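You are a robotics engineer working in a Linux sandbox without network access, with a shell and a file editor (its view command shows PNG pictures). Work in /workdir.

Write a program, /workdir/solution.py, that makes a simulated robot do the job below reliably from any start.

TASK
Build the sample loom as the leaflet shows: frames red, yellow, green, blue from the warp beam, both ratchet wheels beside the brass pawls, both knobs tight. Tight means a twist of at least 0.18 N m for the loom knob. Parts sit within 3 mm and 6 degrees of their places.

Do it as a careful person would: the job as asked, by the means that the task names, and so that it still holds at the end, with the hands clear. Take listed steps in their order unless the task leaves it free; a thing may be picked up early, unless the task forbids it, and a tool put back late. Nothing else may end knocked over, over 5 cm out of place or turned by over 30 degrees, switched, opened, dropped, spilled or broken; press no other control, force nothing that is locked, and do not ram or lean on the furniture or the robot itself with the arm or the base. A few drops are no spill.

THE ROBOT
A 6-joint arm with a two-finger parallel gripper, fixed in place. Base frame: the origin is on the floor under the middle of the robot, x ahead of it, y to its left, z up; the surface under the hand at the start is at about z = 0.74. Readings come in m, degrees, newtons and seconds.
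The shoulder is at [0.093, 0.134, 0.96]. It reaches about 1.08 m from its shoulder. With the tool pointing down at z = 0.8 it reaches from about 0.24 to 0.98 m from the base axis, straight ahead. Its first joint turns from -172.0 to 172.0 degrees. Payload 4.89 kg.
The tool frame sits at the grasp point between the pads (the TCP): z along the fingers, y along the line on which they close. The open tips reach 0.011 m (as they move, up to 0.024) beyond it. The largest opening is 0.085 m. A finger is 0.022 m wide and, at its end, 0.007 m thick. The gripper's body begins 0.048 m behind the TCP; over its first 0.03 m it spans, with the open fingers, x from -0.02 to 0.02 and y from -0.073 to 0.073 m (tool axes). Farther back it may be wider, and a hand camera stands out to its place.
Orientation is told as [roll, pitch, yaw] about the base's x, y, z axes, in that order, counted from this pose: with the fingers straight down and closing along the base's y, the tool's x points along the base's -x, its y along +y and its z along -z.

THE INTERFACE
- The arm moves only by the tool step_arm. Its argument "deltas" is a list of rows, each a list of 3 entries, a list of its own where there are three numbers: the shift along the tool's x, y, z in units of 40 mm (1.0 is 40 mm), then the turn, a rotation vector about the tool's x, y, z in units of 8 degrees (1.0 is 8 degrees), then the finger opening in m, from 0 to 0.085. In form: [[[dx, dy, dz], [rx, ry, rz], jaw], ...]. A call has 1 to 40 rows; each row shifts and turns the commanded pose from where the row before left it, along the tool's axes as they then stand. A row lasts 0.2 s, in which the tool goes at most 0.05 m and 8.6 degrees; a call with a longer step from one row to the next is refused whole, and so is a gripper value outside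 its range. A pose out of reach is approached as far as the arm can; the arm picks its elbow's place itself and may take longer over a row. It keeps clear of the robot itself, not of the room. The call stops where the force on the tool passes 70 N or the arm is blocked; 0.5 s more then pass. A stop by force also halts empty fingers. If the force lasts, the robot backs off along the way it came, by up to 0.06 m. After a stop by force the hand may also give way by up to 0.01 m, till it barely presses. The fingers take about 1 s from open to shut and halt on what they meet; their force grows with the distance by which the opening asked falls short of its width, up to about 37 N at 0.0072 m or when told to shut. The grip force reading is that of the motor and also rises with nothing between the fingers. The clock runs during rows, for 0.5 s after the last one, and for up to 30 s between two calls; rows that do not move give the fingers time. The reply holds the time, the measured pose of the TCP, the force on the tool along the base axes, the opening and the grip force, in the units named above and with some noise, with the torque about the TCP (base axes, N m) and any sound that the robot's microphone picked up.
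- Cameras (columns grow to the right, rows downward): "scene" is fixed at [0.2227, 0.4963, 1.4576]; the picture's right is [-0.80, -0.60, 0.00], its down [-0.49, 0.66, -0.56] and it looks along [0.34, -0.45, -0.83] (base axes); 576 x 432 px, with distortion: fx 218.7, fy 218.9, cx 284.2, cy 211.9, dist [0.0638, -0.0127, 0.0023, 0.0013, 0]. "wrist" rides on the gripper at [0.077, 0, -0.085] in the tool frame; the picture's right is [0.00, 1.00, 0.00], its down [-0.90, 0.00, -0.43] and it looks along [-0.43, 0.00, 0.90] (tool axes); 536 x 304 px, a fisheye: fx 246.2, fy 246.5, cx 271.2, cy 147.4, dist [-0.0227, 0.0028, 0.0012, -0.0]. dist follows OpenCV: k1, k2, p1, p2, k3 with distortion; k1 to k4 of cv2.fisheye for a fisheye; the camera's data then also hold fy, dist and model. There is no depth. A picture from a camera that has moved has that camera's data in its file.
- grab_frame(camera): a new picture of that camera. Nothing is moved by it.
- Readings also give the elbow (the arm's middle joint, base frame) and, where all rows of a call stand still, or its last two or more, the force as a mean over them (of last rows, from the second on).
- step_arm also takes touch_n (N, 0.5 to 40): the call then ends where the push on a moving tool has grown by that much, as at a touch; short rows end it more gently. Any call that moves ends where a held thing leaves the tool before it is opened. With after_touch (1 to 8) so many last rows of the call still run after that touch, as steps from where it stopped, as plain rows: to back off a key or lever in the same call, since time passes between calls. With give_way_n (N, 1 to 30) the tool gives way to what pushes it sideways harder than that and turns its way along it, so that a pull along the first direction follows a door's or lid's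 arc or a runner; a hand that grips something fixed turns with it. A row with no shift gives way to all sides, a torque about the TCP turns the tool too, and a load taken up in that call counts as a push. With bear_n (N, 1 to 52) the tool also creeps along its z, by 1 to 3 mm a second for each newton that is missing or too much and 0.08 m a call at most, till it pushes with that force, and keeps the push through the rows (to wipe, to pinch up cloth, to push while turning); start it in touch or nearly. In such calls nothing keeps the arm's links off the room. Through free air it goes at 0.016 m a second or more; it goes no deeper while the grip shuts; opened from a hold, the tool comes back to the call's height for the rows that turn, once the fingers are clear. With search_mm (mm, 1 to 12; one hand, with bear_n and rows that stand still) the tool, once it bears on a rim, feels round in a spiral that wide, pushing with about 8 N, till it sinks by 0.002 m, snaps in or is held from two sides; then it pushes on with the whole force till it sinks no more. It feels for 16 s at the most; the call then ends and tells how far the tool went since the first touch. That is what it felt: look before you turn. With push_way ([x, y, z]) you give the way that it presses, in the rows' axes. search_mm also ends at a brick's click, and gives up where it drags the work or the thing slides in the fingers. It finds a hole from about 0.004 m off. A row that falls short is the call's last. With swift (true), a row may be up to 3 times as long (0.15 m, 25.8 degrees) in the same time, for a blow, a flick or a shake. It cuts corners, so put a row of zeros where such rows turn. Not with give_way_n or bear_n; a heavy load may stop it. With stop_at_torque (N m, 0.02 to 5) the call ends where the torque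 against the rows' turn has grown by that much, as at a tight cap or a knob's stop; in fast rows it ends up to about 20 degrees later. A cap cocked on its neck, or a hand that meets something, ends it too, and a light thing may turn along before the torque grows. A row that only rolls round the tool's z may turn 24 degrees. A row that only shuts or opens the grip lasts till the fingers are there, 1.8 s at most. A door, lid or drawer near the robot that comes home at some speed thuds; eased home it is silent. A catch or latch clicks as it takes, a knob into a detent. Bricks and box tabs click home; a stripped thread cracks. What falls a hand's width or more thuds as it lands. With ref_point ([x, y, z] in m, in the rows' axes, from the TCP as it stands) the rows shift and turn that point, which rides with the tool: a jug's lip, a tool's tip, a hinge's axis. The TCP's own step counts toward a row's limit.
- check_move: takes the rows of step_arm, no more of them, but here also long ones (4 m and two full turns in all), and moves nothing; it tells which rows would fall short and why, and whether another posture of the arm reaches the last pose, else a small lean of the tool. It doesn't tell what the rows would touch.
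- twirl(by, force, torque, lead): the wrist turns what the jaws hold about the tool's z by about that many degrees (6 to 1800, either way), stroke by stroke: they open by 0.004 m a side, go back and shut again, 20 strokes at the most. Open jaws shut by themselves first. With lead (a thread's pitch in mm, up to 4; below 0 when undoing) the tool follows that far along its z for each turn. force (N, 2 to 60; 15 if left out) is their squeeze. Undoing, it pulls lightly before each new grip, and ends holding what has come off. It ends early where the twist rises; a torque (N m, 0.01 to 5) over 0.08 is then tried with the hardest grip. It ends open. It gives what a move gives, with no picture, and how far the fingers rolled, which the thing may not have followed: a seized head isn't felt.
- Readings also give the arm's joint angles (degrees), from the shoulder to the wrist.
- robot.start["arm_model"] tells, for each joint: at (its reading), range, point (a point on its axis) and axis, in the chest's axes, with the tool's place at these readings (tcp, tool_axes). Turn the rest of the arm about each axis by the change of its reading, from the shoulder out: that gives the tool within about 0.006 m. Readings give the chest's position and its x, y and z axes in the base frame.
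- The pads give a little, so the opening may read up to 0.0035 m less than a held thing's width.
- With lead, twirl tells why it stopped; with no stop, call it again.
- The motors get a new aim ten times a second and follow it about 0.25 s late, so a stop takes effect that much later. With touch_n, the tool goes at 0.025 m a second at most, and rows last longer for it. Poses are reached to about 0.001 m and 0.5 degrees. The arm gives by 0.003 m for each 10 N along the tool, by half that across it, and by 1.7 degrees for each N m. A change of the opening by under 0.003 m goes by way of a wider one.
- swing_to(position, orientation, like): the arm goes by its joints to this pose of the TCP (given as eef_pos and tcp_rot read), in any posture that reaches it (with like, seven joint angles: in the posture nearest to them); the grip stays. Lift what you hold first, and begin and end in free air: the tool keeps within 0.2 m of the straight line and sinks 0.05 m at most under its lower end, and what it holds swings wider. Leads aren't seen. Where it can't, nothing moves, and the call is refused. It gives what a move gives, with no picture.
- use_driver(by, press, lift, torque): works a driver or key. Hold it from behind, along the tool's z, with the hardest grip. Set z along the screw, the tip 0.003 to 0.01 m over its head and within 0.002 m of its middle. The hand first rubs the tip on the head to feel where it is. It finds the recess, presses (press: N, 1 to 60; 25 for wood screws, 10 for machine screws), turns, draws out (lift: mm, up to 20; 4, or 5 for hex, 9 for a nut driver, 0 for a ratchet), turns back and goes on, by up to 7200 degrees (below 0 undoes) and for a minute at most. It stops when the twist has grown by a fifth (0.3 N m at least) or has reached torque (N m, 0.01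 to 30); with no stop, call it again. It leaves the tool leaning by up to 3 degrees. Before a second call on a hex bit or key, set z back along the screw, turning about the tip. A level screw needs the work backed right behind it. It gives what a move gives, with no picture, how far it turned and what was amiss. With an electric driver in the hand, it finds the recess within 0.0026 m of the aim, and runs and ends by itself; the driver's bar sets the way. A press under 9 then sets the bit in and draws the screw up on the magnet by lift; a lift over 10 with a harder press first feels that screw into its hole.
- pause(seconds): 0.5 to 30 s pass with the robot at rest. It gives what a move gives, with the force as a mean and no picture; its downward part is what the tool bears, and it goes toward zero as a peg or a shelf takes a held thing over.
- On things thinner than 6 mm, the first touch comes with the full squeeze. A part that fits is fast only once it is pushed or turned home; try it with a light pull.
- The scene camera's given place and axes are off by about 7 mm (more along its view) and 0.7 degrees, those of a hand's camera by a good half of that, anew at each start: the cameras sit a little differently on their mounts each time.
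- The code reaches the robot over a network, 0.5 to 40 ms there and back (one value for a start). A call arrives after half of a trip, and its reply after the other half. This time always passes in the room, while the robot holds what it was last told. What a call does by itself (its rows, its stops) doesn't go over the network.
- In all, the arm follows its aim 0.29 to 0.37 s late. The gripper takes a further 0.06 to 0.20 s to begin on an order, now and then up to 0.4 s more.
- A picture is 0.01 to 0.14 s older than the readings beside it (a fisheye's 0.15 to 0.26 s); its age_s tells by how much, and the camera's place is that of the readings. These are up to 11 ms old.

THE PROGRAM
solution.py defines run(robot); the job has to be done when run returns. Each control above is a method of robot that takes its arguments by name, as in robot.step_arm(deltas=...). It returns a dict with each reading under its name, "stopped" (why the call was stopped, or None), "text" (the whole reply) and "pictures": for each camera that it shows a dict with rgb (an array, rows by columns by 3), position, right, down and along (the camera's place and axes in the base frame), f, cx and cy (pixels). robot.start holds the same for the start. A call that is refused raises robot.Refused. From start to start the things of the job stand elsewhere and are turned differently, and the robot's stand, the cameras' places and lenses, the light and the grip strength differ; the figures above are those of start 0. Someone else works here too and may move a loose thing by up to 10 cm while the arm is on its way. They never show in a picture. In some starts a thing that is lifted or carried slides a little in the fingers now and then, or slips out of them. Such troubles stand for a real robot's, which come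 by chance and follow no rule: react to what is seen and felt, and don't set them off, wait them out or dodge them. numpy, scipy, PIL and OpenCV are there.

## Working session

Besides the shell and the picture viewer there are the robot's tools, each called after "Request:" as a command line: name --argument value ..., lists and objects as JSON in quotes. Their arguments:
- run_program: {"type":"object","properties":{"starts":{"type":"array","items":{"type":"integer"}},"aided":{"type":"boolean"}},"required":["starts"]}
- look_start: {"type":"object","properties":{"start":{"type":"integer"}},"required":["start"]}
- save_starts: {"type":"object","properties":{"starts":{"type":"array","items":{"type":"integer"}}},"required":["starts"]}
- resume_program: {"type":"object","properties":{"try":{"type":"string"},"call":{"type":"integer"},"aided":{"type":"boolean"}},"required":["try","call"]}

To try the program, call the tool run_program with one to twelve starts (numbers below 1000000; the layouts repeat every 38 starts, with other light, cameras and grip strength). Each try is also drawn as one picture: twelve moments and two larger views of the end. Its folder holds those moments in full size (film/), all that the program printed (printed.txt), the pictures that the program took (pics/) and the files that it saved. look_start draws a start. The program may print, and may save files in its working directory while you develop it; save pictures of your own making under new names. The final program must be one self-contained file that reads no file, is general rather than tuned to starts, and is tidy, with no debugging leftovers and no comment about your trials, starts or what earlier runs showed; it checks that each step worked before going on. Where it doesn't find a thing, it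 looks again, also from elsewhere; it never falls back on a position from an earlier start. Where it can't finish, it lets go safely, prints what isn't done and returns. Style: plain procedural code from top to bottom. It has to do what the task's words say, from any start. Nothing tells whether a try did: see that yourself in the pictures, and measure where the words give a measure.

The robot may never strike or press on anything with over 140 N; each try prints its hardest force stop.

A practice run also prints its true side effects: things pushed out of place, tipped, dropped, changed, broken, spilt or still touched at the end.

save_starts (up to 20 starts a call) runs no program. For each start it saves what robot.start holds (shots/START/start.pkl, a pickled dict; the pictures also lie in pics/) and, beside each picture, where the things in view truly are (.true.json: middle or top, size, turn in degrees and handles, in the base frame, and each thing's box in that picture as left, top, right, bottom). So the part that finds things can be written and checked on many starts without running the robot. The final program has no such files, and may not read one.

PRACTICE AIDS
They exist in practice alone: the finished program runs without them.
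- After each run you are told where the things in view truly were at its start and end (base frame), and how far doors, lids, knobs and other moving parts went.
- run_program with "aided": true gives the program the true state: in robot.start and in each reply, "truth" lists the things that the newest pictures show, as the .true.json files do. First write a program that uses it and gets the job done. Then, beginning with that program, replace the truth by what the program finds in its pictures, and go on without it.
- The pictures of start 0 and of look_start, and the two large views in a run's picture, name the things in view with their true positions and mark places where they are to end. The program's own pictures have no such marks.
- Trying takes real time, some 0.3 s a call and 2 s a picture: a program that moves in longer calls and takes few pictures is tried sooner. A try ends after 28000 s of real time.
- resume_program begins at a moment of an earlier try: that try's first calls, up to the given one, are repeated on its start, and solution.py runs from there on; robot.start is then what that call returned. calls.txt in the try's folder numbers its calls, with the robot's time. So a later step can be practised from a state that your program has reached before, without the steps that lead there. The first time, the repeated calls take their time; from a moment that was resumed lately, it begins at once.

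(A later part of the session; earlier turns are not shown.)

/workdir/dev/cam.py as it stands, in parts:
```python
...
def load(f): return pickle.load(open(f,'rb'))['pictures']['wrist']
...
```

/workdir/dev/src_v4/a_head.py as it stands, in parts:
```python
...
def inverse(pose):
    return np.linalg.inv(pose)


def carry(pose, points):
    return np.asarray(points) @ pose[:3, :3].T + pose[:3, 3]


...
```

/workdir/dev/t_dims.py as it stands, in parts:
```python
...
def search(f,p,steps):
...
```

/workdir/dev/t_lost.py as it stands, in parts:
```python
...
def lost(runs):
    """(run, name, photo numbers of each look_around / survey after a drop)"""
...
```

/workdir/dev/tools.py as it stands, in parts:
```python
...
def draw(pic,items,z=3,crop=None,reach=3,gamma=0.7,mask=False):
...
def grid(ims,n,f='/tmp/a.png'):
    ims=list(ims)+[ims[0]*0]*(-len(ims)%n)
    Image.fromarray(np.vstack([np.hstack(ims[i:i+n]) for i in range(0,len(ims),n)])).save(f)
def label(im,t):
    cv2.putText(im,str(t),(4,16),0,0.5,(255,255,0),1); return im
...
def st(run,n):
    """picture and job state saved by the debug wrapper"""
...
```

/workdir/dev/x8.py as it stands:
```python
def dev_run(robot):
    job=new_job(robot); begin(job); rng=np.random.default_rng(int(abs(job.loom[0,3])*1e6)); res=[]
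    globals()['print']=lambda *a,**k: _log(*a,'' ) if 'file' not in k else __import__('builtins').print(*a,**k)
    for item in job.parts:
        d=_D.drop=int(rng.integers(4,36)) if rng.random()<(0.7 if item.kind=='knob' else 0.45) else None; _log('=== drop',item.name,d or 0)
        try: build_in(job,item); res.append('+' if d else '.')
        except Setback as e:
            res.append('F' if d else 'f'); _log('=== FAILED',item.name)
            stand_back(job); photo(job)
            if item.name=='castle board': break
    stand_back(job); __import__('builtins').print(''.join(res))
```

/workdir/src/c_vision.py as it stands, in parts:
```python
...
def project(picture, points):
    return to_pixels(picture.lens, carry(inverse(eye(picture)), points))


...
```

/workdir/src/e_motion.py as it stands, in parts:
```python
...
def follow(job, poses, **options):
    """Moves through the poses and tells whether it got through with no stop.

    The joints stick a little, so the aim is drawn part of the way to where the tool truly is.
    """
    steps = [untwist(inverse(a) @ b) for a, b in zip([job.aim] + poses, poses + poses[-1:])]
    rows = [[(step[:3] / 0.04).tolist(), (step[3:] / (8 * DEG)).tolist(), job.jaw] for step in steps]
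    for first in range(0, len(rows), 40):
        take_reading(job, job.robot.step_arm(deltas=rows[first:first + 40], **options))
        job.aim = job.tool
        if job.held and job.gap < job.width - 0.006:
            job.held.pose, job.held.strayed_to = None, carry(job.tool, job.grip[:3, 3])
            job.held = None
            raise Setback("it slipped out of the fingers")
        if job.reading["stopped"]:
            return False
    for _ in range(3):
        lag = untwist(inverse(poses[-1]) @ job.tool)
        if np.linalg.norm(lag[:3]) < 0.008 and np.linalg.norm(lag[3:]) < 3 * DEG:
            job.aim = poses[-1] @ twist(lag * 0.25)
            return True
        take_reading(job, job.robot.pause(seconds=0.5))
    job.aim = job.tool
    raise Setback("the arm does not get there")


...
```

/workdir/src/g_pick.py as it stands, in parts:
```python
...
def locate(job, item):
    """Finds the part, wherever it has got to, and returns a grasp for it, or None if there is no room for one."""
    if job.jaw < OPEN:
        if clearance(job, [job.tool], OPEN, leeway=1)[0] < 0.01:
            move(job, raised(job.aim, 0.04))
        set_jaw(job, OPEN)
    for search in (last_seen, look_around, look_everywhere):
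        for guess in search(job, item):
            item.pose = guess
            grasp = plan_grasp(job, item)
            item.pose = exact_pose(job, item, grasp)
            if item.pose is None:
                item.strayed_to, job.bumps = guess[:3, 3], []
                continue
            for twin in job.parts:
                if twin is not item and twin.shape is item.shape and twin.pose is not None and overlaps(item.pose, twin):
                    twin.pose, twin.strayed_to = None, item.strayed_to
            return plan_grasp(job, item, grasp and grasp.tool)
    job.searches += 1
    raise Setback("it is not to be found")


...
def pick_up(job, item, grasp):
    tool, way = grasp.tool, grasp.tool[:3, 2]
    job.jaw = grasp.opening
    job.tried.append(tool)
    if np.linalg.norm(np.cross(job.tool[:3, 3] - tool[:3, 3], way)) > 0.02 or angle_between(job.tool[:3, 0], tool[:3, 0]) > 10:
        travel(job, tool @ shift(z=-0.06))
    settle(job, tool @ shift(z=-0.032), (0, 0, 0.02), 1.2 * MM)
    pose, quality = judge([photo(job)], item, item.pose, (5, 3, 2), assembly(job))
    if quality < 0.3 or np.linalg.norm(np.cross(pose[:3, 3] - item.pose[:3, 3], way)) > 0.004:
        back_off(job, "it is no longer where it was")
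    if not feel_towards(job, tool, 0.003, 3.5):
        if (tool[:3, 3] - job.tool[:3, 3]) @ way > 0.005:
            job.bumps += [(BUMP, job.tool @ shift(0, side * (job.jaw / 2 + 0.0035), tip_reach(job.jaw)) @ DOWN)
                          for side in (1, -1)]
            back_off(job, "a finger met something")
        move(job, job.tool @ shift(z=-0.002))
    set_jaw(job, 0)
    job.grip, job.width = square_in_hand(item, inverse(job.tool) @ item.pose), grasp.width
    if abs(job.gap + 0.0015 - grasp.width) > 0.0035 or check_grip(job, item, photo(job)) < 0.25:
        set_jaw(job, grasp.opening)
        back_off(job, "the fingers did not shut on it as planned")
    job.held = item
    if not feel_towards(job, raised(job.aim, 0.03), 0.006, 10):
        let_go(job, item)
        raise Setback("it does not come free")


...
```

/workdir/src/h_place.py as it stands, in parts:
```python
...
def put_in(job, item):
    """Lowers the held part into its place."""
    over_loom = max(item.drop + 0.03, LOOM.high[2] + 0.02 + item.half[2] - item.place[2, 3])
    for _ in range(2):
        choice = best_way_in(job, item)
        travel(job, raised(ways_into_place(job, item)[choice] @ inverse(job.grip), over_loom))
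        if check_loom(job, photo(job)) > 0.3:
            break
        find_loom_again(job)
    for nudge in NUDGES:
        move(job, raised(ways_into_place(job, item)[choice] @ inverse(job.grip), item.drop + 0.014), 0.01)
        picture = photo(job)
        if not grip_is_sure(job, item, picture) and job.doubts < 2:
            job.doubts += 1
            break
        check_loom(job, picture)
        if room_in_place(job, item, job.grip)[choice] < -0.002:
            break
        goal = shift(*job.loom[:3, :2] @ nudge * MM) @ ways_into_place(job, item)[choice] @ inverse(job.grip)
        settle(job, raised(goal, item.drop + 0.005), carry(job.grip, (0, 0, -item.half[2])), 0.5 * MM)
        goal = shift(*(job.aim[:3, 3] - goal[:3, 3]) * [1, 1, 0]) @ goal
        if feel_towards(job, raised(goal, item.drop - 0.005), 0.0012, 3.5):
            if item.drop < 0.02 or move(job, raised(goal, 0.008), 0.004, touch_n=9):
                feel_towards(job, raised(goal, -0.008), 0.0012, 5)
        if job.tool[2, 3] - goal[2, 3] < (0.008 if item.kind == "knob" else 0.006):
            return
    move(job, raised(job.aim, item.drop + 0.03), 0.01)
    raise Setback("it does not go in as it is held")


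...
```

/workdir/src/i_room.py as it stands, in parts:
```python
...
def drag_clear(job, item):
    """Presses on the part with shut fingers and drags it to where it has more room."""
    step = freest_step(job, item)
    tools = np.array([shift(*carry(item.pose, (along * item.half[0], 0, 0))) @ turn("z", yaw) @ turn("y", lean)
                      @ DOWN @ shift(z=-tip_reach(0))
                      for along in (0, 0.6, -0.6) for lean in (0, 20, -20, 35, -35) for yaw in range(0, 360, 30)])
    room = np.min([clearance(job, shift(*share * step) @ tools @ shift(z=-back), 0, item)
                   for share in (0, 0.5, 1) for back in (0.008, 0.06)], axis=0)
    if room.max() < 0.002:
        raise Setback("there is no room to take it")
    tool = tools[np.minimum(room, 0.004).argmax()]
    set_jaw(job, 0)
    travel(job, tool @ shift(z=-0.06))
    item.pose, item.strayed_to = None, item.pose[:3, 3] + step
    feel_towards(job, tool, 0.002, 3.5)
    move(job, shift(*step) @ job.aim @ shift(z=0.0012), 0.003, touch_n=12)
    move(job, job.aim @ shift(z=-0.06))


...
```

Request:
run_program --starts '[16,11,1,2,6,7,8,10]' --aided true

```text
start 16: the program ran to its end; ended at 5269 s after 1992 calls; force stops 0; side effects: none; picture: runs/022_start16/film.png
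truly, at the start (base frame, m): loom frame middle [0.439, -0.642, 0.808], turned 116.0 degrees; red heddle frame middle [0.672, -0.445, 0.793], turned -138.0 degrees; yellow heddle frame middle [0.771, -0.357, 0.793], turned -138.0 degrees; green heddle frame middle [0.639, -0.474, 0.793], turned -138.0 degrees; blue heddle frame middle [0.738, -0.386, 0.793], turned -138.0 degrees; reed middle [0.705, -0.416, 0.785], turned -138.0 degrees; warp beam middle [0.299, -0.777, 0.773], turned -132.0 degrees; take-up roller middle [0.107, -0.979, 0.768], turned -39.0 degrees; cross beam middle [0.625, -0.326, 0.758], turned -48.0 degrees; cross beam middle [0.585, -0.281, 0.758], turned -48.0 degrees; reed rail middle [0.215, -0.874, 0.757], turned -132.0 degrees; castle board middle [0.17, -0.982, 0.754], turned -160.0 degrees; loom knob middle [0.104, -0.722, 0.758], turned -94.0 degrees; loom knob middle [0.056, -0.77, 0.758], turned -72.0 degrees; shaft board middle [0.658, -0.363, 0.756], turned -138.0 degrees
truly, at the end (base frame, m): loom frame middle [0.439, -0.642, 0.808], turned 116.0 degrees; red heddle frame middle [0.446, -0.687, 0.829], turned 118.0 degrees; yellow heddle frame middle [0.448, -0.666, 0.812], turned -64.0 degrees; green heddle frame middle [0.439, -0.648, 0.812], turned 116.0 degrees; blue heddle frame middle [0.431, -0.63, 0.812], turned 116.0 degrees; reed middle [0.41, -0.586, 0.804], turned 116.0 degrees; warp beam middle [0.484, -0.731, 0.785], turned 116.0 degrees; take-up roller middle [0.395, -0.549, 0.785], turned -64.0 degrees; cross beam middle [0.376, -0.517, 0.831], turned -64.0 degrees; cross beam middle [0.499, -0.768, 0.831], turned -64.0 degrees; reed rail middle [0.41, -0.587, 0.846], turned -64.0 degrees; castle board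 middle [0.796, -0.197, 0.746], turned 31.0 degrees; loom knob middle [0.104, -0.722, 0.758], turned -94.0 degrees; loom knob middle [0.056, -0.77, 0.758], turned -72.0 degrees
F+Ff...F+.f

start 11: the program ran to its end; ended at 100 s after 36 calls; force stops 0; side effects: none; picture: runs/022_start11/film.png
truly, at the start (base frame, m): loom frame middle [0.462, -0.469, 0.808], turned 28.0 degrees; red heddle frame middle [0.715, -0.335, 0.793], turned -133.0 degrees; yellow heddle frame middle [0.806, -0.238, 0.793], turned -133.0 degrees; green heddle frame middle [0.685, -0.367, 0.793], turned -133.0 degrees; blue heddle frame middle [0.775, -0.27, 0.793], turned -133.0 degrees; reed middle [0.745, -0.303, 0.785], turned -133.0 degrees; warp beam middle [0.351, -0.682, 0.773], turned -132.0 degrees; take-up roller middle [0.201, -0.919, 0.754], turned 42.0 degrees; cross beam middle [0.658, -0.221, 0.758], turned -43.0 degrees; cross beam middle [0.614, -0.18, 0.758], turned -43.0 degrees; reed rail middle [0.317, -0.882, 0.757], turned -153.0 degrees; castle board middle [0.081, -0.752, 0.754], turned 55.0 degrees; loom knob middle [0.187, -0.578, 0.758], turned -31.0 degrees; loom knob middle [0.186, -0.697, 0.758], turned -38.0 degrees; shaft board middle [0.694, -0.255, 0.756], turned -133.0 degrees
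truly, at the end (base frame, m): loom frame middle [0.462, -0.469, 0.808], turned 28.0 degrees; red heddle frame middle [0.715, -0.335, 0.793], turned -133.0 degrees; yellow heddle frame middle [0.806, -0.238, 0.793], turned -133.0 degrees; green heddle frame middle [0.685, -0.367, 0.793], turned -133.0 degrees; blue heddle frame middle [0.775, -0.27, 0.793], turned -133.0 degrees; reed middle [0.745, -0.303, 0.785], turned -133.0 degrees; warp beam middle [0.351, -0.682, 0.773], turned -132.0 degrees; take-up roller middle [0.201, -0.919, 0.754], turned 42.0 degrees; cross beam middle [0.658, -0.221, 0.758], turned -43.0 degrees; cross beam middle [0.614, -0.18, 0.758], turned -43.0 degrees; reed rail middle [0.317, -0.882, 0.757], turned -153.0 degrees; castle board middle [0.081, -0.752, 0.754], turned 55.0 degrees; loom knob middle [0.187, -0.578, 0.758], turned -31.0 degrees; loom knob middle [0.186, -0.697, 0.758], turned -38.0 degrees; shaft board middle [0.694, -0.255, 0.756], turned -133.0 degrees; beam board middle [0.254, -0.726, 0.76], turned -132.0 degrees
Looking round: the arm does not get there
Looking round: the arm does not get there
Looking round: the arm does not get there
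                ~~~~~^^^^^
  File "solution.py", line 1540, in begin
    raise Setback("the loom and its parts could not be made out")
<run_path>.Setback: the loom and its parts could not be made out

start 1: the program ran to its end; ended at 2892 s after 877 calls; force stops 0; side effects: loom knob on the floor; picture: runs/022_start1/film.png
truly, at the start (base frame, m): loom frame middle [0.591, -0.416, 0.808], turned -32.0 degrees; red heddle frame middle [0.813, -0.294, 0.793], turned -135.0 degrees; yellow heddle frame middle [0.906, -0.2, 0.793], turned -135.0 degrees; green heddle frame middle [0.782, -0.325, 0.793], turned -135.0 degrees; blue heddle frame middle [0.875, -0.231, 0.793], turned -135.0 degrees; reed middle [0.844, -0.263, 0.785], turned -135.0 degrees; warp beam middle [0.429, -0.615, 0.773], turned -135.0 degrees; take-up roller middle [0.379, -0.665, 0.773], turned -135.0 degrees; cross beam middle [0.759, -0.178, 0.758], turned -45.0 degrees; cross beam middle [0.716, -0.136, 0.758], turned -45.0 degrees; reed rail middle [0.285, -0.463, 0.748], turned 129.0 degrees; castle board middle [0.209, -0.829, 0.746], turned 16.0 degrees; loom knob middle [0.301, -0.525, 0.758], turned -99.0 degrees; loom knob middle [0.156, -0.652, 0.758], turned -20.0 degrees; beam board middle [0.329, -0.654, 0.76], turned -135.0 degrees
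truly, at the end (base frame, m): loom frame middle [0.589, -0.415, 0.808], turned -32.0 degrees; red heddle frame middle [0.552, -0.391, 0.812], turned 148.0 degrees; yellow heddle frame middle [0.568, -0.4, 0.812], turned 148.0 degrees; green heddle frame middle [0.585, -0.411, 0.812], turned 148.0 degrees; reed middle [0.643, -0.447, 0.804], turned 148.0 degrees; warp beam middle [0.505, -0.362, 0.785], turned -32.0 degrees; take-up roller middle [0.677, -0.469, 0.785], turned -32.0 degrees; cross beam middle [0.471, -0.341, 0.831], turned -32.0 degrees; cross beam middle [0.71, -0.487, 0.831], turned -32.0 degrees; reed rail middle [0.644, -0.447, 0.846], turned 148.0 degrees; castle board middle [0.578, -0.405, 0.864], turned 149.0 degrees; loom knob middle [0.616, -0.343, 0.879], turned 80.0 degrees
+..FF..+..+.F

start 2: the program ran to its end; ended at 2876 s after 822 calls; force stops 0; side effects: loom reed on the floor; picture: runs/022_start2/film.png
truly, at the start (base frame, m): loom frame middle [0.636, -0.27, 0.808], turned 130.0 degrees; red heddle frame middle [0.83, -0.173, 0.793], turned -136.0 degrees; yellow heddle frame middle [0.925, -0.081, 0.793], turned -136.0 degrees; green heddle frame middle [0.799, -0.203, 0.793], turned -136.0 degrees; blue heddle frame middle [0.894, -0.112, 0.793], turned -136.0 degrees; reed middle [0.862, -0.142, 0.785], turned -136.0 degrees; warp beam middle [0.499, -0.472, 0.762], turned -52.0 degrees; take-up roller middle [0.182, -0.635, 0.754], turned 46.0 degrees; cross beam middle [0.779, -0.056, 0.758], turned -46.0 degrees; cross beam middle [0.714, -0.022, 0.758], turned 132.0 degrees; reed rail middle [0.357, -0.628, 0.757], turned -138.0 degrees; castle board middle [0.311, -0.709, 0.755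], turned -162.0 degrees; loom knob middle [0.426, -0.41, 0.749], turned 111.0 degrees; loom knob middle [0.228, -0.484, 0.758], turned -55.0 degrees; shaft board middle [0.813, -0.092, 0.756], turned -136.0 degrees
truly, at the end (base frame, m): loom frame middle [0.636, -0.27, 0.808], turned 130.0 degrees; red heddle frame middle [0.662, -0.306, 0.812], turned 129.0 degrees; green heddle frame middle [0.637, -0.275, 0.812], turned 129.0 degrees; blue heddle frame middle [0.624, -0.259, 0.812], turned 130.0 degrees; reed middle [0.104, 0.364, 0.004], turned 143.0 degrees; warp beam middle [0.699, -0.347, 0.785], turned 130.0 degrees; take-up roller middle [0.57, -0.191, 0.785], turned -50.0 degrees; cross beam middle [0.723, -0.379, 0.831], turned -51.0 degrees; cross beam middle [0.545, -0.163, 0.831], turned 129.0 degrees; reed rail middle [0.594, -0.223, 0.846], turned -50.0 degrees; castle board middle [0.643, -0.283, 0.864], turned -50.0 degrees; loom knob middle [0.373, -0.491, 0.758], turned -175.0 degrees; loom knob middle [0.587, -0.33, 0.879], turned 54.0 degrees
.+...FF+....F

start 6: the program ran to its end; ended at 1532 s after 529 calls; force stops 0; side effects: none; picture: runs/022_start6/film.png
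truly, at the start (base frame, m): loom frame middle [0.458, -0.317, 0.808], turned -155.0 degrees; red heddle frame middle [0.729, -0.212, 0.793], turned -135.0 degrees; yellow heddle frame middle [0.822, -0.118, 0.793], turned -135.0 degrees; green heddle frame middle [0.698, -0.243, 0.793], turned -135.0 degrees; blue heddle frame middle [0.791, -0.149, 0.793], turned -135.0 degrees; reed middle [0.76, -0.18, 0.785], turned -135.0 degrees; warp beam middle [0.35, -0.533, 0.773], turned -134.0 degrees; take-up roller middle [0.183, -0.706, 0.766], turned -159.0 degrees; cross beam middle [0.675, -0.096, 0.758], turned -45.0 degrees; cross beam middle [0.633, -0.053, 0.758], turned -45.0 degrees; reed rail middle [0.262, -0.626, 0.757], turned -134.0 degrees; castle board middle [0.152, -0.725, 0.746], turned 48.0 degrees; loom knob middle [0.222, -0.454, 0.758], turned -23.0 degrees; loom knob middle [0.084, -0.538, 0.758], turned 32.0 degrees; beam board middle [0.251, -0.573, 0.76], turned -134.0 degrees
truly, at the end (base frame, m): loom frame middle [0.457, -0.317, 0.808], turned -154.0 degrees; red heddle frame middle [0.499, -0.3, 0.812], turned -154.0 degrees; green heddle frame middle [0.463, -0.316, 0.812], turned -154.0 degrees; blue heddle frame middle [0.445, -0.325, 0.812], turned -154.0 degrees; reed middle [0.402, -0.346, 0.804], turned -155.0 degrees; warp beam middle [0.547, -0.274, 0.785], turned 26.0 degrees; take-up roller middle [0.365, -0.362, 0.785], turned -154.0 degrees; cross beam middle [0.585, -0.258, 0.831], turned 26.0 degrees; cross beam middle [0.332, -0.378, 0.831], turned -154.0 degrees; reed rail middle [0.402, -0.346, 0.846], turned 26.0 degrees; castle board middle [0.471, -0.313, 0.864], turned 26.0 degrees; loom knob middle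 [0.504, -0.379, 0.879], turned 179.0 degrees; loom knob middle [0.44, -0.246, 0.879], turned -24.0 degrees
+..+...+....+

start 7: the program ran to its end; ended at 6273 s after 1623 calls; force stops 0; side effects: loom cloth on the floor; loom knob on the floor; picture: runs/022_start7/film.png
truly, at the start (base frame, m): loom frame middle [0.57, -0.456, 0.808], turned -19.0 degrees; red heddle frame middle [0.764, -0.317, 0.793], turned -135.0 degrees; yellow heddle frame middle [0.858, -0.224, 0.793], turned -135.0 degrees; green heddle frame middle [0.733, -0.349, 0.793], turned -135.0 degrees; blue heddle frame middle [0.827, -0.255, 0.793], turned -135.0 degrees; reed middle [0.795, -0.286, 0.785], turned -135.0 degrees; warp beam middle [0.423, -0.646, 0.773], turned -134.0 degrees; take-up roller middle [0.188, -0.766, 0.761], turned -13.0 degrees; cross beam middle [0.711, -0.202, 0.758], turned -45.0 degrees; cross beam middle [0.668, -0.159, 0.758], turned -45.0 degrees; reed rail middle [0.274, -0.655, 0.757], turned 56.0 degrees; castle board middle [0.289, -0.789, 0.755], turned -134.0 degrees; loom knob middle [0.201, -0.535, 0.749], turned -171.0 degrees; loom knob middle [0.111, -0.621, 0.749], turned 160.0 degrees; beam board middle [0.324, -0.687, 0.76], turned -134.0 degrees
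truly, at the end (base frame, m): loom frame middle [0.569, -0.455, 0.808], turned -19.0 degrees; red heddle frame middle [0.527, -0.438, 0.812], turned 161.0 degrees; yellow heddle frame middle [0.547, -0.445, 0.812], turned -19.0 degrees; green heddle frame middle [0.565, -0.452, 0.812], turned -19.0 degrees; blue heddle frame middle [0.584, -0.459, 0.812], turned 161.0 degrees; reed middle [0.629, -0.473, 0.804], turned 161.0 degrees; warp beam middle [0.457, -0.448, 0.802], turned -12.0 degrees; take-up roller middle [-0.013, -0.535, 0.015], turned 23.0 degrees; cross beam middle [0.702, -0.499, 0.831], turned -19.0 degrees; cross beam middle [0.437, -0.408, 0.831], turned -19.0 degrees; reed rail middle [0.629, -0.474, 0.846], turned 161.0 degrees; castle board middle [0.556, -0.448, 0.864], turned -19.0 degrees; loom knob middle [0.506, -0.411, 0.767], turned 127.0 degrees
FF++++F....Ff

start 8: the program ran to its end; ended at 7407 s after 3544 calls; force stops 0; side effects: none; picture: runs/022_start8/film.png
truly, at the start (base frame, m): loom frame middle [0.573, -0.452, 0.808], turned -123.0 degrees; red heddle frame middle [0.793, -0.279, 0.793], turned -141.0 degrees; yellow heddle frame middle [0.896, -0.196, 0.793], turned -141.0 degrees; green heddle frame middle [0.759, -0.307, 0.793], turned -141.0 degrees; blue heddle frame middle [0.861, -0.224, 0.793], turned -141.0 degrees; reed middle [0.827, -0.252, 0.785], turned -141.0 degrees; warp beam middle [0.437, -0.629, 0.773], turned -133.0 degrees; take-up roller middle [0.389, -0.68, 0.773], turned -133.0 degrees; cross beam middle [0.752, -0.158, 0.758], turned -51.0 degrees; cross beam middle [0.733, -0.097, 0.758], turned -47.0 degrees; reed rail middle [0.403, -0.784, 0.757], turned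 -142.0 degrees; castle board middle [0.201, -0.763, 0.753], turned -44.0 degrees; loom knob middle [0.231, -0.523, 0.749], turned -127.0 degrees; loom knob middle [0.202, -0.599, 0.758], turned -99.0 degrees; shaft board middle [0.783, -0.197, 0.756], turned -141.0 degrees
truly, at the end (base frame, m): loom frame middle [0.578, -0.442, 0.808], turned -123.0 degrees; red heddle frame middle [0.604, -0.406, 0.812], turned -123.0 degrees; green heddle frame middle [0.582, -0.44, 0.812], turned -123.0 degrees; blue heddle frame middle [0.488, -0.306, 0.78], turned 150.0 degrees; reed middle [0.325, -0.435, 0.772], turned -60.0 degrees; warp beam middle [0.549, -0.477, 0.844], turned -134.0 degrees; take-up roller middle [0.401, -0.42, 0.754], turned -3.0 degrees; cross beam middle [0.655, -0.326, 0.831], turned -123.0 degrees; cross beam middle [0.522, -0.543, 0.812], turned -123.0 degrees; reed rail middle [0.527, -0.529, 0.802], turned 57.0 degrees; castle board middle [0.587, -0.43, 0.864], turned 57.0 degrees; loom knob middle [0.65, -0.471, 0.879], turned 42.0 degrees; loom knob middle [0.526, -0.39, 0.879], turned 81.0 degrees
FF..FffF+F+.+

start 10: the program ran to its end; ended at 8133 s after 2104 calls; force stops 0; side effects: none; picture: runs/022_start10/film.png
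truly, at the start (base frame, m): loom frame middle [0.554, -0.42, 0.808], turned -150.0 degrees; red heddle frame middle [0.787, -0.271, 0.793], turned -141.0 degrees; yellow heddle frame middle [0.889, -0.187, 0.793], turned -141.0 degrees; green heddle frame middle [0.753, -0.298, 0.793], turned -141.0 degrees; blue heddle frame middle [0.855, -0.215, 0.793], turned -141.0 degrees; reed middle [0.821, -0.243, 0.785], turned -141.0 degrees; warp beam middle [0.437, -0.628, 0.773], turned -137.0 degrees; take-up roller middle [0.619, -0.697, 0.755], turned 132.0 degrees; cross beam middle [0.722, -0.16, 0.758], turned 135.0 degrees; cross beam middle [0.707, -0.103, 0.758], turned -51.0 degrees; reed rail middle [0.29, -0.827, 0.756], turned -35.0 degrees; castle board middle [0.232, -0.759, 0.754], turned 131.0 degrees; loom knob middle [0.227, -0.524, 0.749], turned 84.0 degrees; loom knob middle [0.202, -0.662, 0.758], turned -90.0 degrees
truly, at the end (base frame, m): 
...F+.FFF..FF
```

```bash
cd /workdir; grep -v 'photo$' runs/022_start11/log.txt | sed -e 's/ F .*//' | cut -c1-150 | head -19
for r in 16 1 2 6 7 8 10; do echo "== $r"; awk '/^=== drop/{name=$0; s=""} /^[a-z].*: /{if(name!="" && $0!~/^real/){sub(/^[^:]*: /,""); s=s "|" substr($0,1,22)}} /^=== FAILED/{print name, s}' runs/022_start$r/log.txt | sed -e 's/=== drop //' -e 's/it slipped out of the /slip/g' -e 's/it is not to be found /NF/g' -e 's/it is no longer where /NL/g' -e 's/there is no room to ta/NR/g' -e 's/the fingers did not sh/FS/g' -e 's/it does not go in as i/NG/g' -e 's/a finger met something/FM/g' | cut -c1-220; done
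```

```text
> get_bearings
 > look_for_loom
  #1 step_arm rows 6 {} t 2.0 p [ 480.3 -223.1 1120.7] r [-0.1, 9.9, -24.9]
 < look_for_loom cpu 5s
 > calibrate
  #3 step_arm rows 19 {} t 11.2 p [ 443.2 -472.8  980.4] r [-0.3, 0.1, -151.4]
  #5 step_arm rows 14 {} t 14.8 p [ 471.  -481.7  979.7] r [-0.2, 13.9, -61.3]
  #7 step_arm rows 15 {} t 18.6 p [ 479.6 -454.3  980.1] r [-0.1, 0.1, 28.8]
  #9 step_arm rows 37 {} t 26.6 p [ 450.8 -446.7  979.7] r [0.5, 13.7, 122.5]
  #10 pause rows 0 {'seconds': 0.5} t 27.6 p [ 450.8 -446.7  979.7] r [0.5, 13.7, 122.6]
  #11 pause rows 0 {'seconds': 0.5} t 28.7 p [ 450.8 -446.7  979.7] r [0.5, 13.7, 122.6]
  #12 pause rows 0 {'seconds': 0.5} t 29.7 p [ 450.8 -446.7  979.7] r [0.5, 13.7, 122.6]
  !! Setback calibrate the arm does not get there
 !! Setback get_bearings the arm does not get there
> get_bearings
 > look_for_loom
  #13 step_arm rows 31 {} t 36.6 p [ 479.8 -223.2 1119.5] r [-0.1, 9.9, -25.0]
 < look_for_loom cpu 4s
 > calibrate
== 16
warp beam 35 |slip|NF|NF|NF
red heddle frame 24 |slip|NF|NF|NF
yellow heddle frame 0 |NG|NG|NG|NG|NG|slip|FS|NF|NL|NF|NL|NL|NL|FS
reed rail 32 |slip|there is no clear way |NR|NR|NR|NR|NR|NR|FS|NR|NR|NR
castle board 0 |NF|NL|the arm does not get t|the arm does not get t|NG|the arm does not get t|slip|slip|FM|FM|FM|FM|NG|NG|the arm does not get t|the arm does not get t
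== 1
yellow heddle frame 35 |slip|NF|NF|NL|NF
green heddle frame 32 |slip|NF|NF|NF
second knob 14 |slip|NF|NF|NF
== 2
blue heddle frame 35 |slip|NF|NF|NF
reed 24 |slip|NF|NF|NF
second knob 14 |slip|FM|FS|NL|FM|FM|NR|NR|NR|NR|NR|NR
== 6
== 7
warp beam 21 |slip|NF|NF|NF
take-up roller 10 |slip|NF|NF|NF
reed 30 |slip|NF|FM|NF|FS|FS|FS|NF
first knob 24 |slip|NF|NF|NF
second knob 0 |NF|NF|NF
== 8
warp beam 18 |slip|NF|NF|NF
take-up roller 12 |slip|FM|the arm does not get t|the arm does not get t|the arm does not get t|the arm does not get t|the arm does not get t|the arm does not get t|the arm does not get t|the arm does not get t|slip|the 
green heddle frame 26 |slip|NF|NF|NF
blue heddle frame 0 |NG|NG|NG|NG|NG|NG|NG|NG|NG|NG|NG|NG|NG|NG|NG|NG
reed 0 |NG|NG|NG|NG|NG|NG|NG|NG|NG|NG|NG|NG|NG|NG|NG|NG
reed rail 35 |the arm does not get t|slip|NF|NF|NF
front cross beam 28 |slip|NF|NF|NF
== 10
yellow heddle frame 18 |slip
reed 18 |slip|FM|FM|FM|FM|the arm does not get t|the arm does not get t|the arm does not get t|the arm does not get t|the arm does not get t|the arm does not get t|the arm does not get t|the arm does not get t|the arm do
reed rail 31 |slip|NF|NR|NR|NL|NR|NR|NR|NF|NL|NL
back cross beam 20 |slip|FM|FM|FM|FM|FM|FM
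first knob 31 |slip|the arm does not get t|the arm does not get t|the arm does not get t|the arm does not get t|the arm does not get t|the arm does not get t|the arm does not get t|the arm does not get t|the arm does not
second knob 18 |NF|NF|NF
```

```bash
cd /workdir && export OMP_NUM_THREADS=1
cat > dev/t_lost2.py <<'E'
exec(open('/workdir/dev/t_lost.py').read().split("\nif __name__")[0])
seen=set(); ims=[]
for run,name,kind,ns in lost(sorted(os.path.basename(r) for r in glob.glob(f'/workdir/runs/{sys.argv[1]}'))):
    if (run,name) in seen or len(ns)<2 or kind!='look_around': continue
    seen.add((run,name))
    if 'FAILED '+name not in open(f'/workdir/runs/{run}/log.txt').read(): continue
    pic,job=st(run,ns[1]); tn='cross beam' if 'cross' in name else 'loom knob' if 'knob' in name else name
    ts=[t for k in ns for t in pickle.load(open(f'/workdir/runs/{run}/p{k:04d}.pkl','rb'))['truth'] if t['name']==tn]
    ts=[t for t in ts if not any(p.done and np.linalg.norm((job.loom@p.place)[:3,3]-t['centre'])<.008 for p in job.parts)]
    t=min(ts,key=lambda t:np.linalg.norm(pic.tool[:3,3]-t['centre'])) if ts else None
    print(len(ims),run[4:],name[:9],ns,t and (carry(inverse(job.loom),t['centre'])*1000).round(),t and t['tilt'])
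    c=project(pic,[t['centre']])[0]*2 if t else np.array([536,304]); im=draw(pic,[],2); cv2.circle(im,tuple(c.astype(int).tolist()),4,(255,0,255),1)
    x=int(np.clip(c[0]-170,0,im.shape[1]-340)); y=int(np.clip(c[1]-140,0,im.shape[0]-280))
    ims.append(label(np.ascontiguousarray(im[y:y+280,x:x+340]),f'{len(ims)}: {run[9:]} {name[:9]}'))
grid(ims,5)
E
python3 dev/t_lost2.py '022*'
```

```text
0 start1 yellow he [155, 157, 159] [-26.  -0.  72.] 0
1 start1 green hed [346, 348, 350] [-6. -0. 72.] 0
2 start1 second kn [728, 730, 732] [-460.  -56. -731.] 0
3 start10 yellow he [115, 117, 119] [-199.   51.   23.] 120
4 start10 reed [548, 550, 552] [-334.  -21.   45.] 7
5 start10 reed rail [707, 709, 711] [ 63.  -0. 106.] 0
6 start10 back cros [1400, 1402, 1404] [-167.  -54.    9.] 180
7 start10 first kno [1678, 1680, 1682] None None
8 start10 second kn [1959, 1961, 1963] None None
9 start16 warp beam [46, 48, 50] [-100.   -3.   45.] 0
10 start16 red heddl [240, 242, 244] [-41.  -6. 130.] 38
11 start16 yellow he [387, 389, 391] [239. -37.   4.] 90
12 start16 reed rail [1176, 1178, 1180] [ 62.   0. 106.] 0
13 start16 castle bo [1557, 1559, 1561] [-172.  466.    6.] 0
14 start2 blue hedd [203, 205, 207] [16.  1. 72.] 0
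15 start2 reed [295, 297, 299] [ 827.    4. -736.] 90
16 start2 second kn [626, 628, 630] [  5. 321.  23.] 90
17 start7 warp beam [45, 47, 49] [-107.  -32.   62.] 36
18 start7 take-up r [189, 191, 193] [-524. -268. -725.] 160
19 start7 reed [615, 617, 619] [63.  1. 64.] 0
20 start7 first kno [1304, 1306, 1308] [-74.  19.  27.] 0
21 start7 second kn [1464, 1466, 1468] [-74.  19.  27.] 0
22 start8 warp beam [44, 46, 48] [ 58.  -6. 108.] 40
23 start8 take-up r [216, 218, 220] [178. -14.  15.] 67
24 start8 green hed [563, 565, 567] [ -3.   3. 137.] 7
25 start8 reed rail [2991, 2993, 2995] [103.   3.  62.] 137
26 start8 front cro [3265, 3267, 3269] [119.   8.  74.] 77
```

View /tmp/a.png

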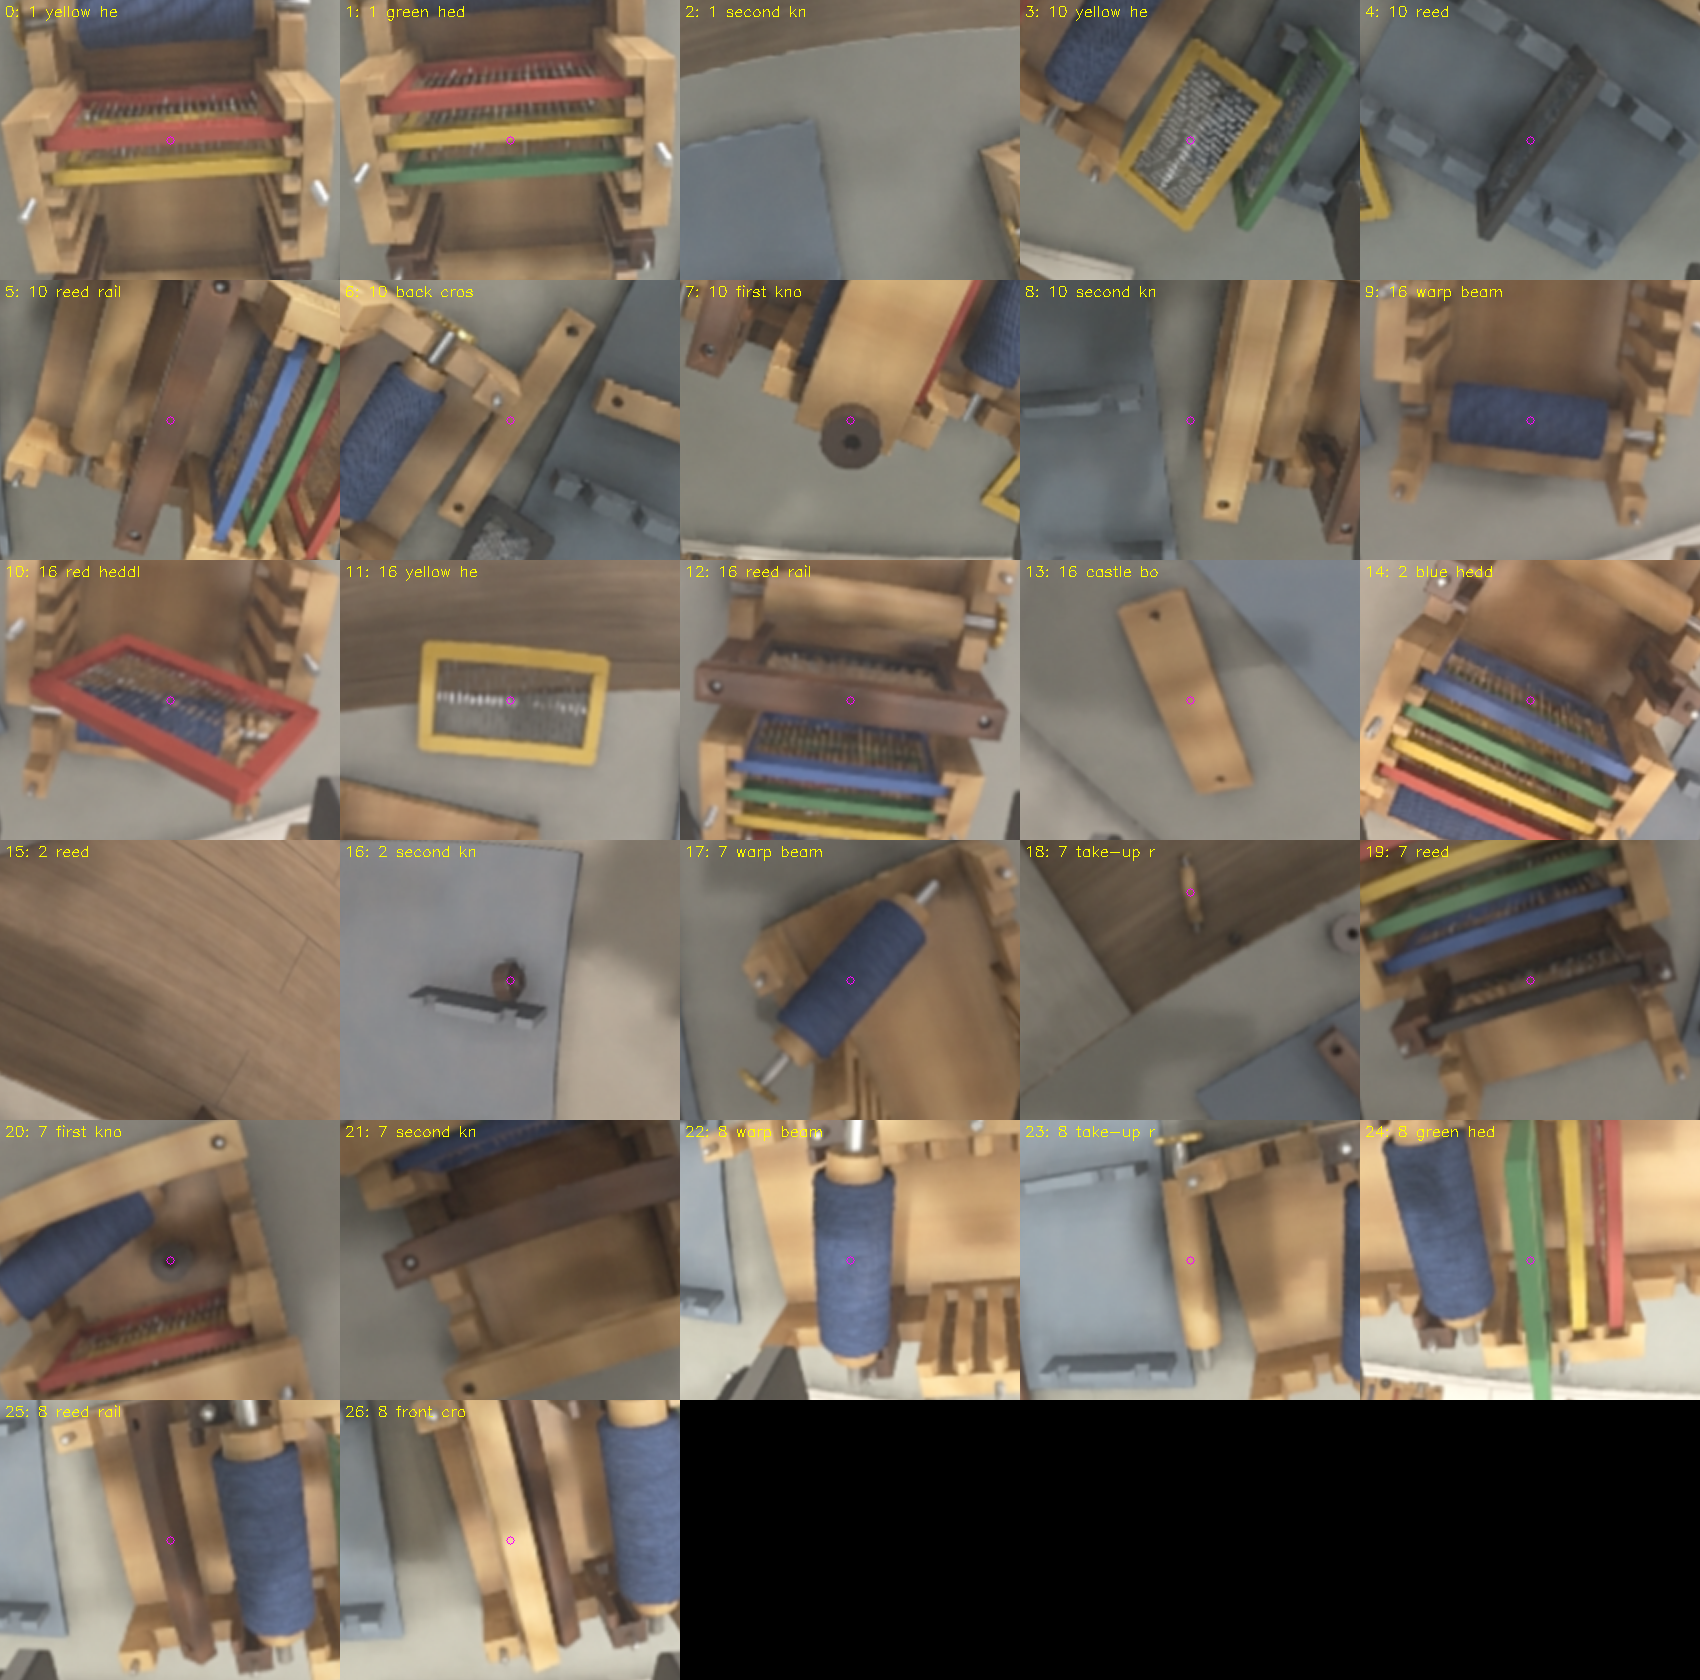

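```bash
cd /workdir && for r in 8 10 16; do echo "== $r"; grep -n -B7 '!! Setback.*does not get there' runs/022_start$r/log.txt | grep -v 'pause\|photo$\|Setback \(locate\|pick_up\|look\|set_down\|put_in\)' | sed -e 's/ F \[/ F[/' -e 's/ T \[.*gap/ gap/' -e 's/step_arm //' | cut -c1-150 | head -12; done; grep -n -B7 '!! Setback.*does not get there' runs/022_start10/log.txt | grep -v 'pause\|photo$\|Setback \(locate\|pick_up\|look\|set_down\|put_in\)' | sed -e 's/ T \[.*gap/ gap/' -e 's/step_arm //' | cut -c1-150 | tail -6
```

```text
== 8
708- grip q 0.73 [36.38  0.44 20.21 -0.03 -0.8  -0.41] truth d [ 1.21 -0.14  0.06] dyaw -4.0 tilt 77
709- loom q 0.35 [ 575.12 -452.08  740.01] yaw -123.12 tilt 0.0 truth d [ 0.11 -1.08  0.01] dyaw -0.1 tilt 0
710- #249 rows 3 {} t 1101.8 p [ 544.1 -563.9  834.7] r [11.1, 0.0, -32.9] F[-13.3, -3.1, 13.2] gap 28.0 40.5 
714: !! Setback settle the arm does not get there
716-take-up roller: the arm does not get there 
717-> set_down take-up roller
718- > travel
719-  #253 rows 27 {} t 1111.3 p [ 416.1 -376.3  816.3] r [-0.3, -0.8, -150.9] F[0.3, 0.0, -1.0] gap 27.3 40.8 
723:  !! Setback travel the arm does not get there
--
769- grip q 0.73 [-8.72  0.76 14.72  0.01 -0.22 -0.08] truth d [ 1.46  0.38 -0.76] dyaw 0.7 tilt 68
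770- loom q 0.52 [ 577.78 -448.76  740.01] yaw -122.48 tilt 0.0 truth d [1.77 0.24 0.01] dyaw -0.5 tilt 0
== 10
1648- grasp [ 38.   -33.97   0.    88.56  18.82  18.82] open 20 direct True turns 2
1649- < plan_grasp cpu 7s
1650- > travel
1651-  #647 rows 20 {} t 2699.3 p [ 757.4 -230.2  901.2] r [54.7, 21.5, 147.6] F[-0.4, -0.1, 0.4] gap 84.8 0.1 
1655:  !! Setback travel the arm does not get there
--
1660- grasp [ 38.   -33.97   0.    88.56  18.82  18.82] open 20 direct True turns 2
1661- < plan_grasp cpu 7s
1662- > travel
1663-  #651 rows 4 {} t 2710.6 p [ 757.4 -230.3  901.1] r [54.7, 21.5, 147.5] F[0.1, 0.3, 0.1] gap 84.8 0.0 
1667:  !! Setback travel the arm does not get there
--
== 16
3853- grip q 0.84 [-7.9   0.59 26.11 -0.05 24.32  0.17] truth d [ 0.49  0.94 -1.04] dyaw 0.2 tilt 1
3854- loom q 0.52 [ 437.58 -642.51  739.99] yaw 116.36 tilt 0.0 truth d [-1.43 -0.5  -0.01] dyaw 0.4 tilt 0
3855- #1576 rows 3 {} t 4599.1 p [ 430.  -665.8  918.9] r [-2.2, -24.7, 27.6] F[3.0, 2.1, 25.1] gap 50.0 22.7 
3859: !! Setback settle the arm does not get there
--
3906- grip q 0.82 [-8.21  0.53 17.46 -0.02  0.1   0.14] truth d [ 0.16  0.21 -1.09] dyaw 0.4 tilt 0
3907- loom q 0.56 [ 437.91 -642.78  739.99] yaw 116.36 tilt 0.0 truth d [-1.1  -0.78 -0.01] dyaw 0.4 tilt 0
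3908- #1603 rows 3 {} t 4647.3 p [ 452.7 -653.6  913.5] r [1.1, -0.4, -153.3] F[0.8, 1.7, 14.9] gap 50.1 22.7 
3912: !! Setback settle the arm does not get there
--
4087- grip q 0.84 [-8.51  0.55 16.94 -0.02  0.58  0.11] truth d [ 0.25 -0.13 -0.91] dyaw 0.5 tilt 1
4088- loom q 0.55 [ 437.79 -642.63  739.99] yaw 116.38 tilt 0.0 truth d [-1.22 -0.62 -0.01] dyaw 0.4 tilt 0
--
5153-=== FAILED first knob
5154-> set_down first knob
5155- > travel
5156-  #1943 rows 20 {} t 7287.3 p [ 556.2 -238.7  807.8] r [0.0, -1.4, -60.2] F [-0.1, -0.1, -0.8] gap 28.2 41.5 
5160:  !! Setback travel the arm does not get there
```

```bash
cd /workdir && python3 - <<'E'
import re,glob
for f in sorted(glob.glob('runs/0*_start*/log.txt')):
    L=open(f).read().split('\n'); t0=None; name=''; ph=''
    for i,l in enumerate(L):
        m=re.match(r'> (pick_up|put_in|set_down) (.*)',l)
        if m: ph,name=m[1],m[2]
        m=re.search(r'rows 1 \{\} t ([\d.]+) p \[(.*?)\]',l)
        if m: t0=float(m[1]); p0=m[2]
        if 'held thing left' in l and 'FORCED' not in l:
            m=re.search(r'rows (\d+) .* t ([\d.]+) p \[(.*?)\].*row (\d+)',l)
            print(f[5:-8],name[:12],ph,f'dt {float(m[2])-t0:.1f} row {m[4]}/{m[1]}',p0,'->',m[3])
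E
```

```text
010_start3 reed rail put_in dt 4.3 row 9/23  350.9 -556.8  777.3 ->  383.3 -528.7  921.6
012_start3 first knob pick_up dt 4.8 row 11/31  117.5 -535.8  769.2 ->  161.6 -508.5  957.7
017_start14 reed rail put_in dt 4.8 row 9/28  138.2 -685.   767.8 ->  153.5 -596.3  921.4
018_start1 yellow heddl pick_up dt 2.7 row 7/7  906.4 -200.1  840.  ->  905.4 -199.5  870.1
018_start12 blue heddle  pick_up dt 0.0 row 1/1  574.3 -271.   770.4 ->  574.3 -271.   770.4
019_start1   dt 9.5 row 28/28  907.8 -200.4  844.8 ->  569.2 -400.   968.8
019_start1   dt 4.7 row 9/22  783.6 -327.1  839.2 ->  774.6 -329.6  997.9
019_start12   dt 13.7 row 21/26  849.8 -136.4  845.2 ->  836.6 -149.1 1002.2
019_start12   dt 6.5 row 18/30  783.2 -196.5  823.1 ->  479.5 -243.6  956.4
019_start2   dt 4.2 row 8/15 927.7 -83.6 844.2 ->  804.7 -175.4  919.4
021_start16 warp beam put_in dt 4.5 row 8/26  292.6 -771.5  785.3 ->  294.6 -770.8  961.1
021_start3 take-up roll put_in dt 4.4 row 9/27  191.8 -730.8  770.4 ->  306.3 -634.   833.7
022_start1 reed rail pick_up dt 2.3 row 7/7  270.3 -474.7  772.  ->  270.9 -473.5  800.7
022_start16 yellow heddl put_in dt 109.2 row 10/13  390.4 -446.4  823.7 ->  449.  -664.8 1022.9
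022_start16 back cross b set_down dt 24.2 row 7/34  406.9 -440.4  907.1 ->  414.9 -435.3  960.1
022_start16 castle board set_down dt 21.6 row 22/31  795.3 -190.4  762.  ->  746.  -256.1  958. 
022_start16 castle board put_in dt 5.9 row 14/23  631.8 -357.1  787.5 ->  526.1 -518.6  960.3
022_start8 take-up roll pick_up dt 2.5 row 7/7  406.7 -414.8  767.  ->  407.2 -413.8  798.4
```

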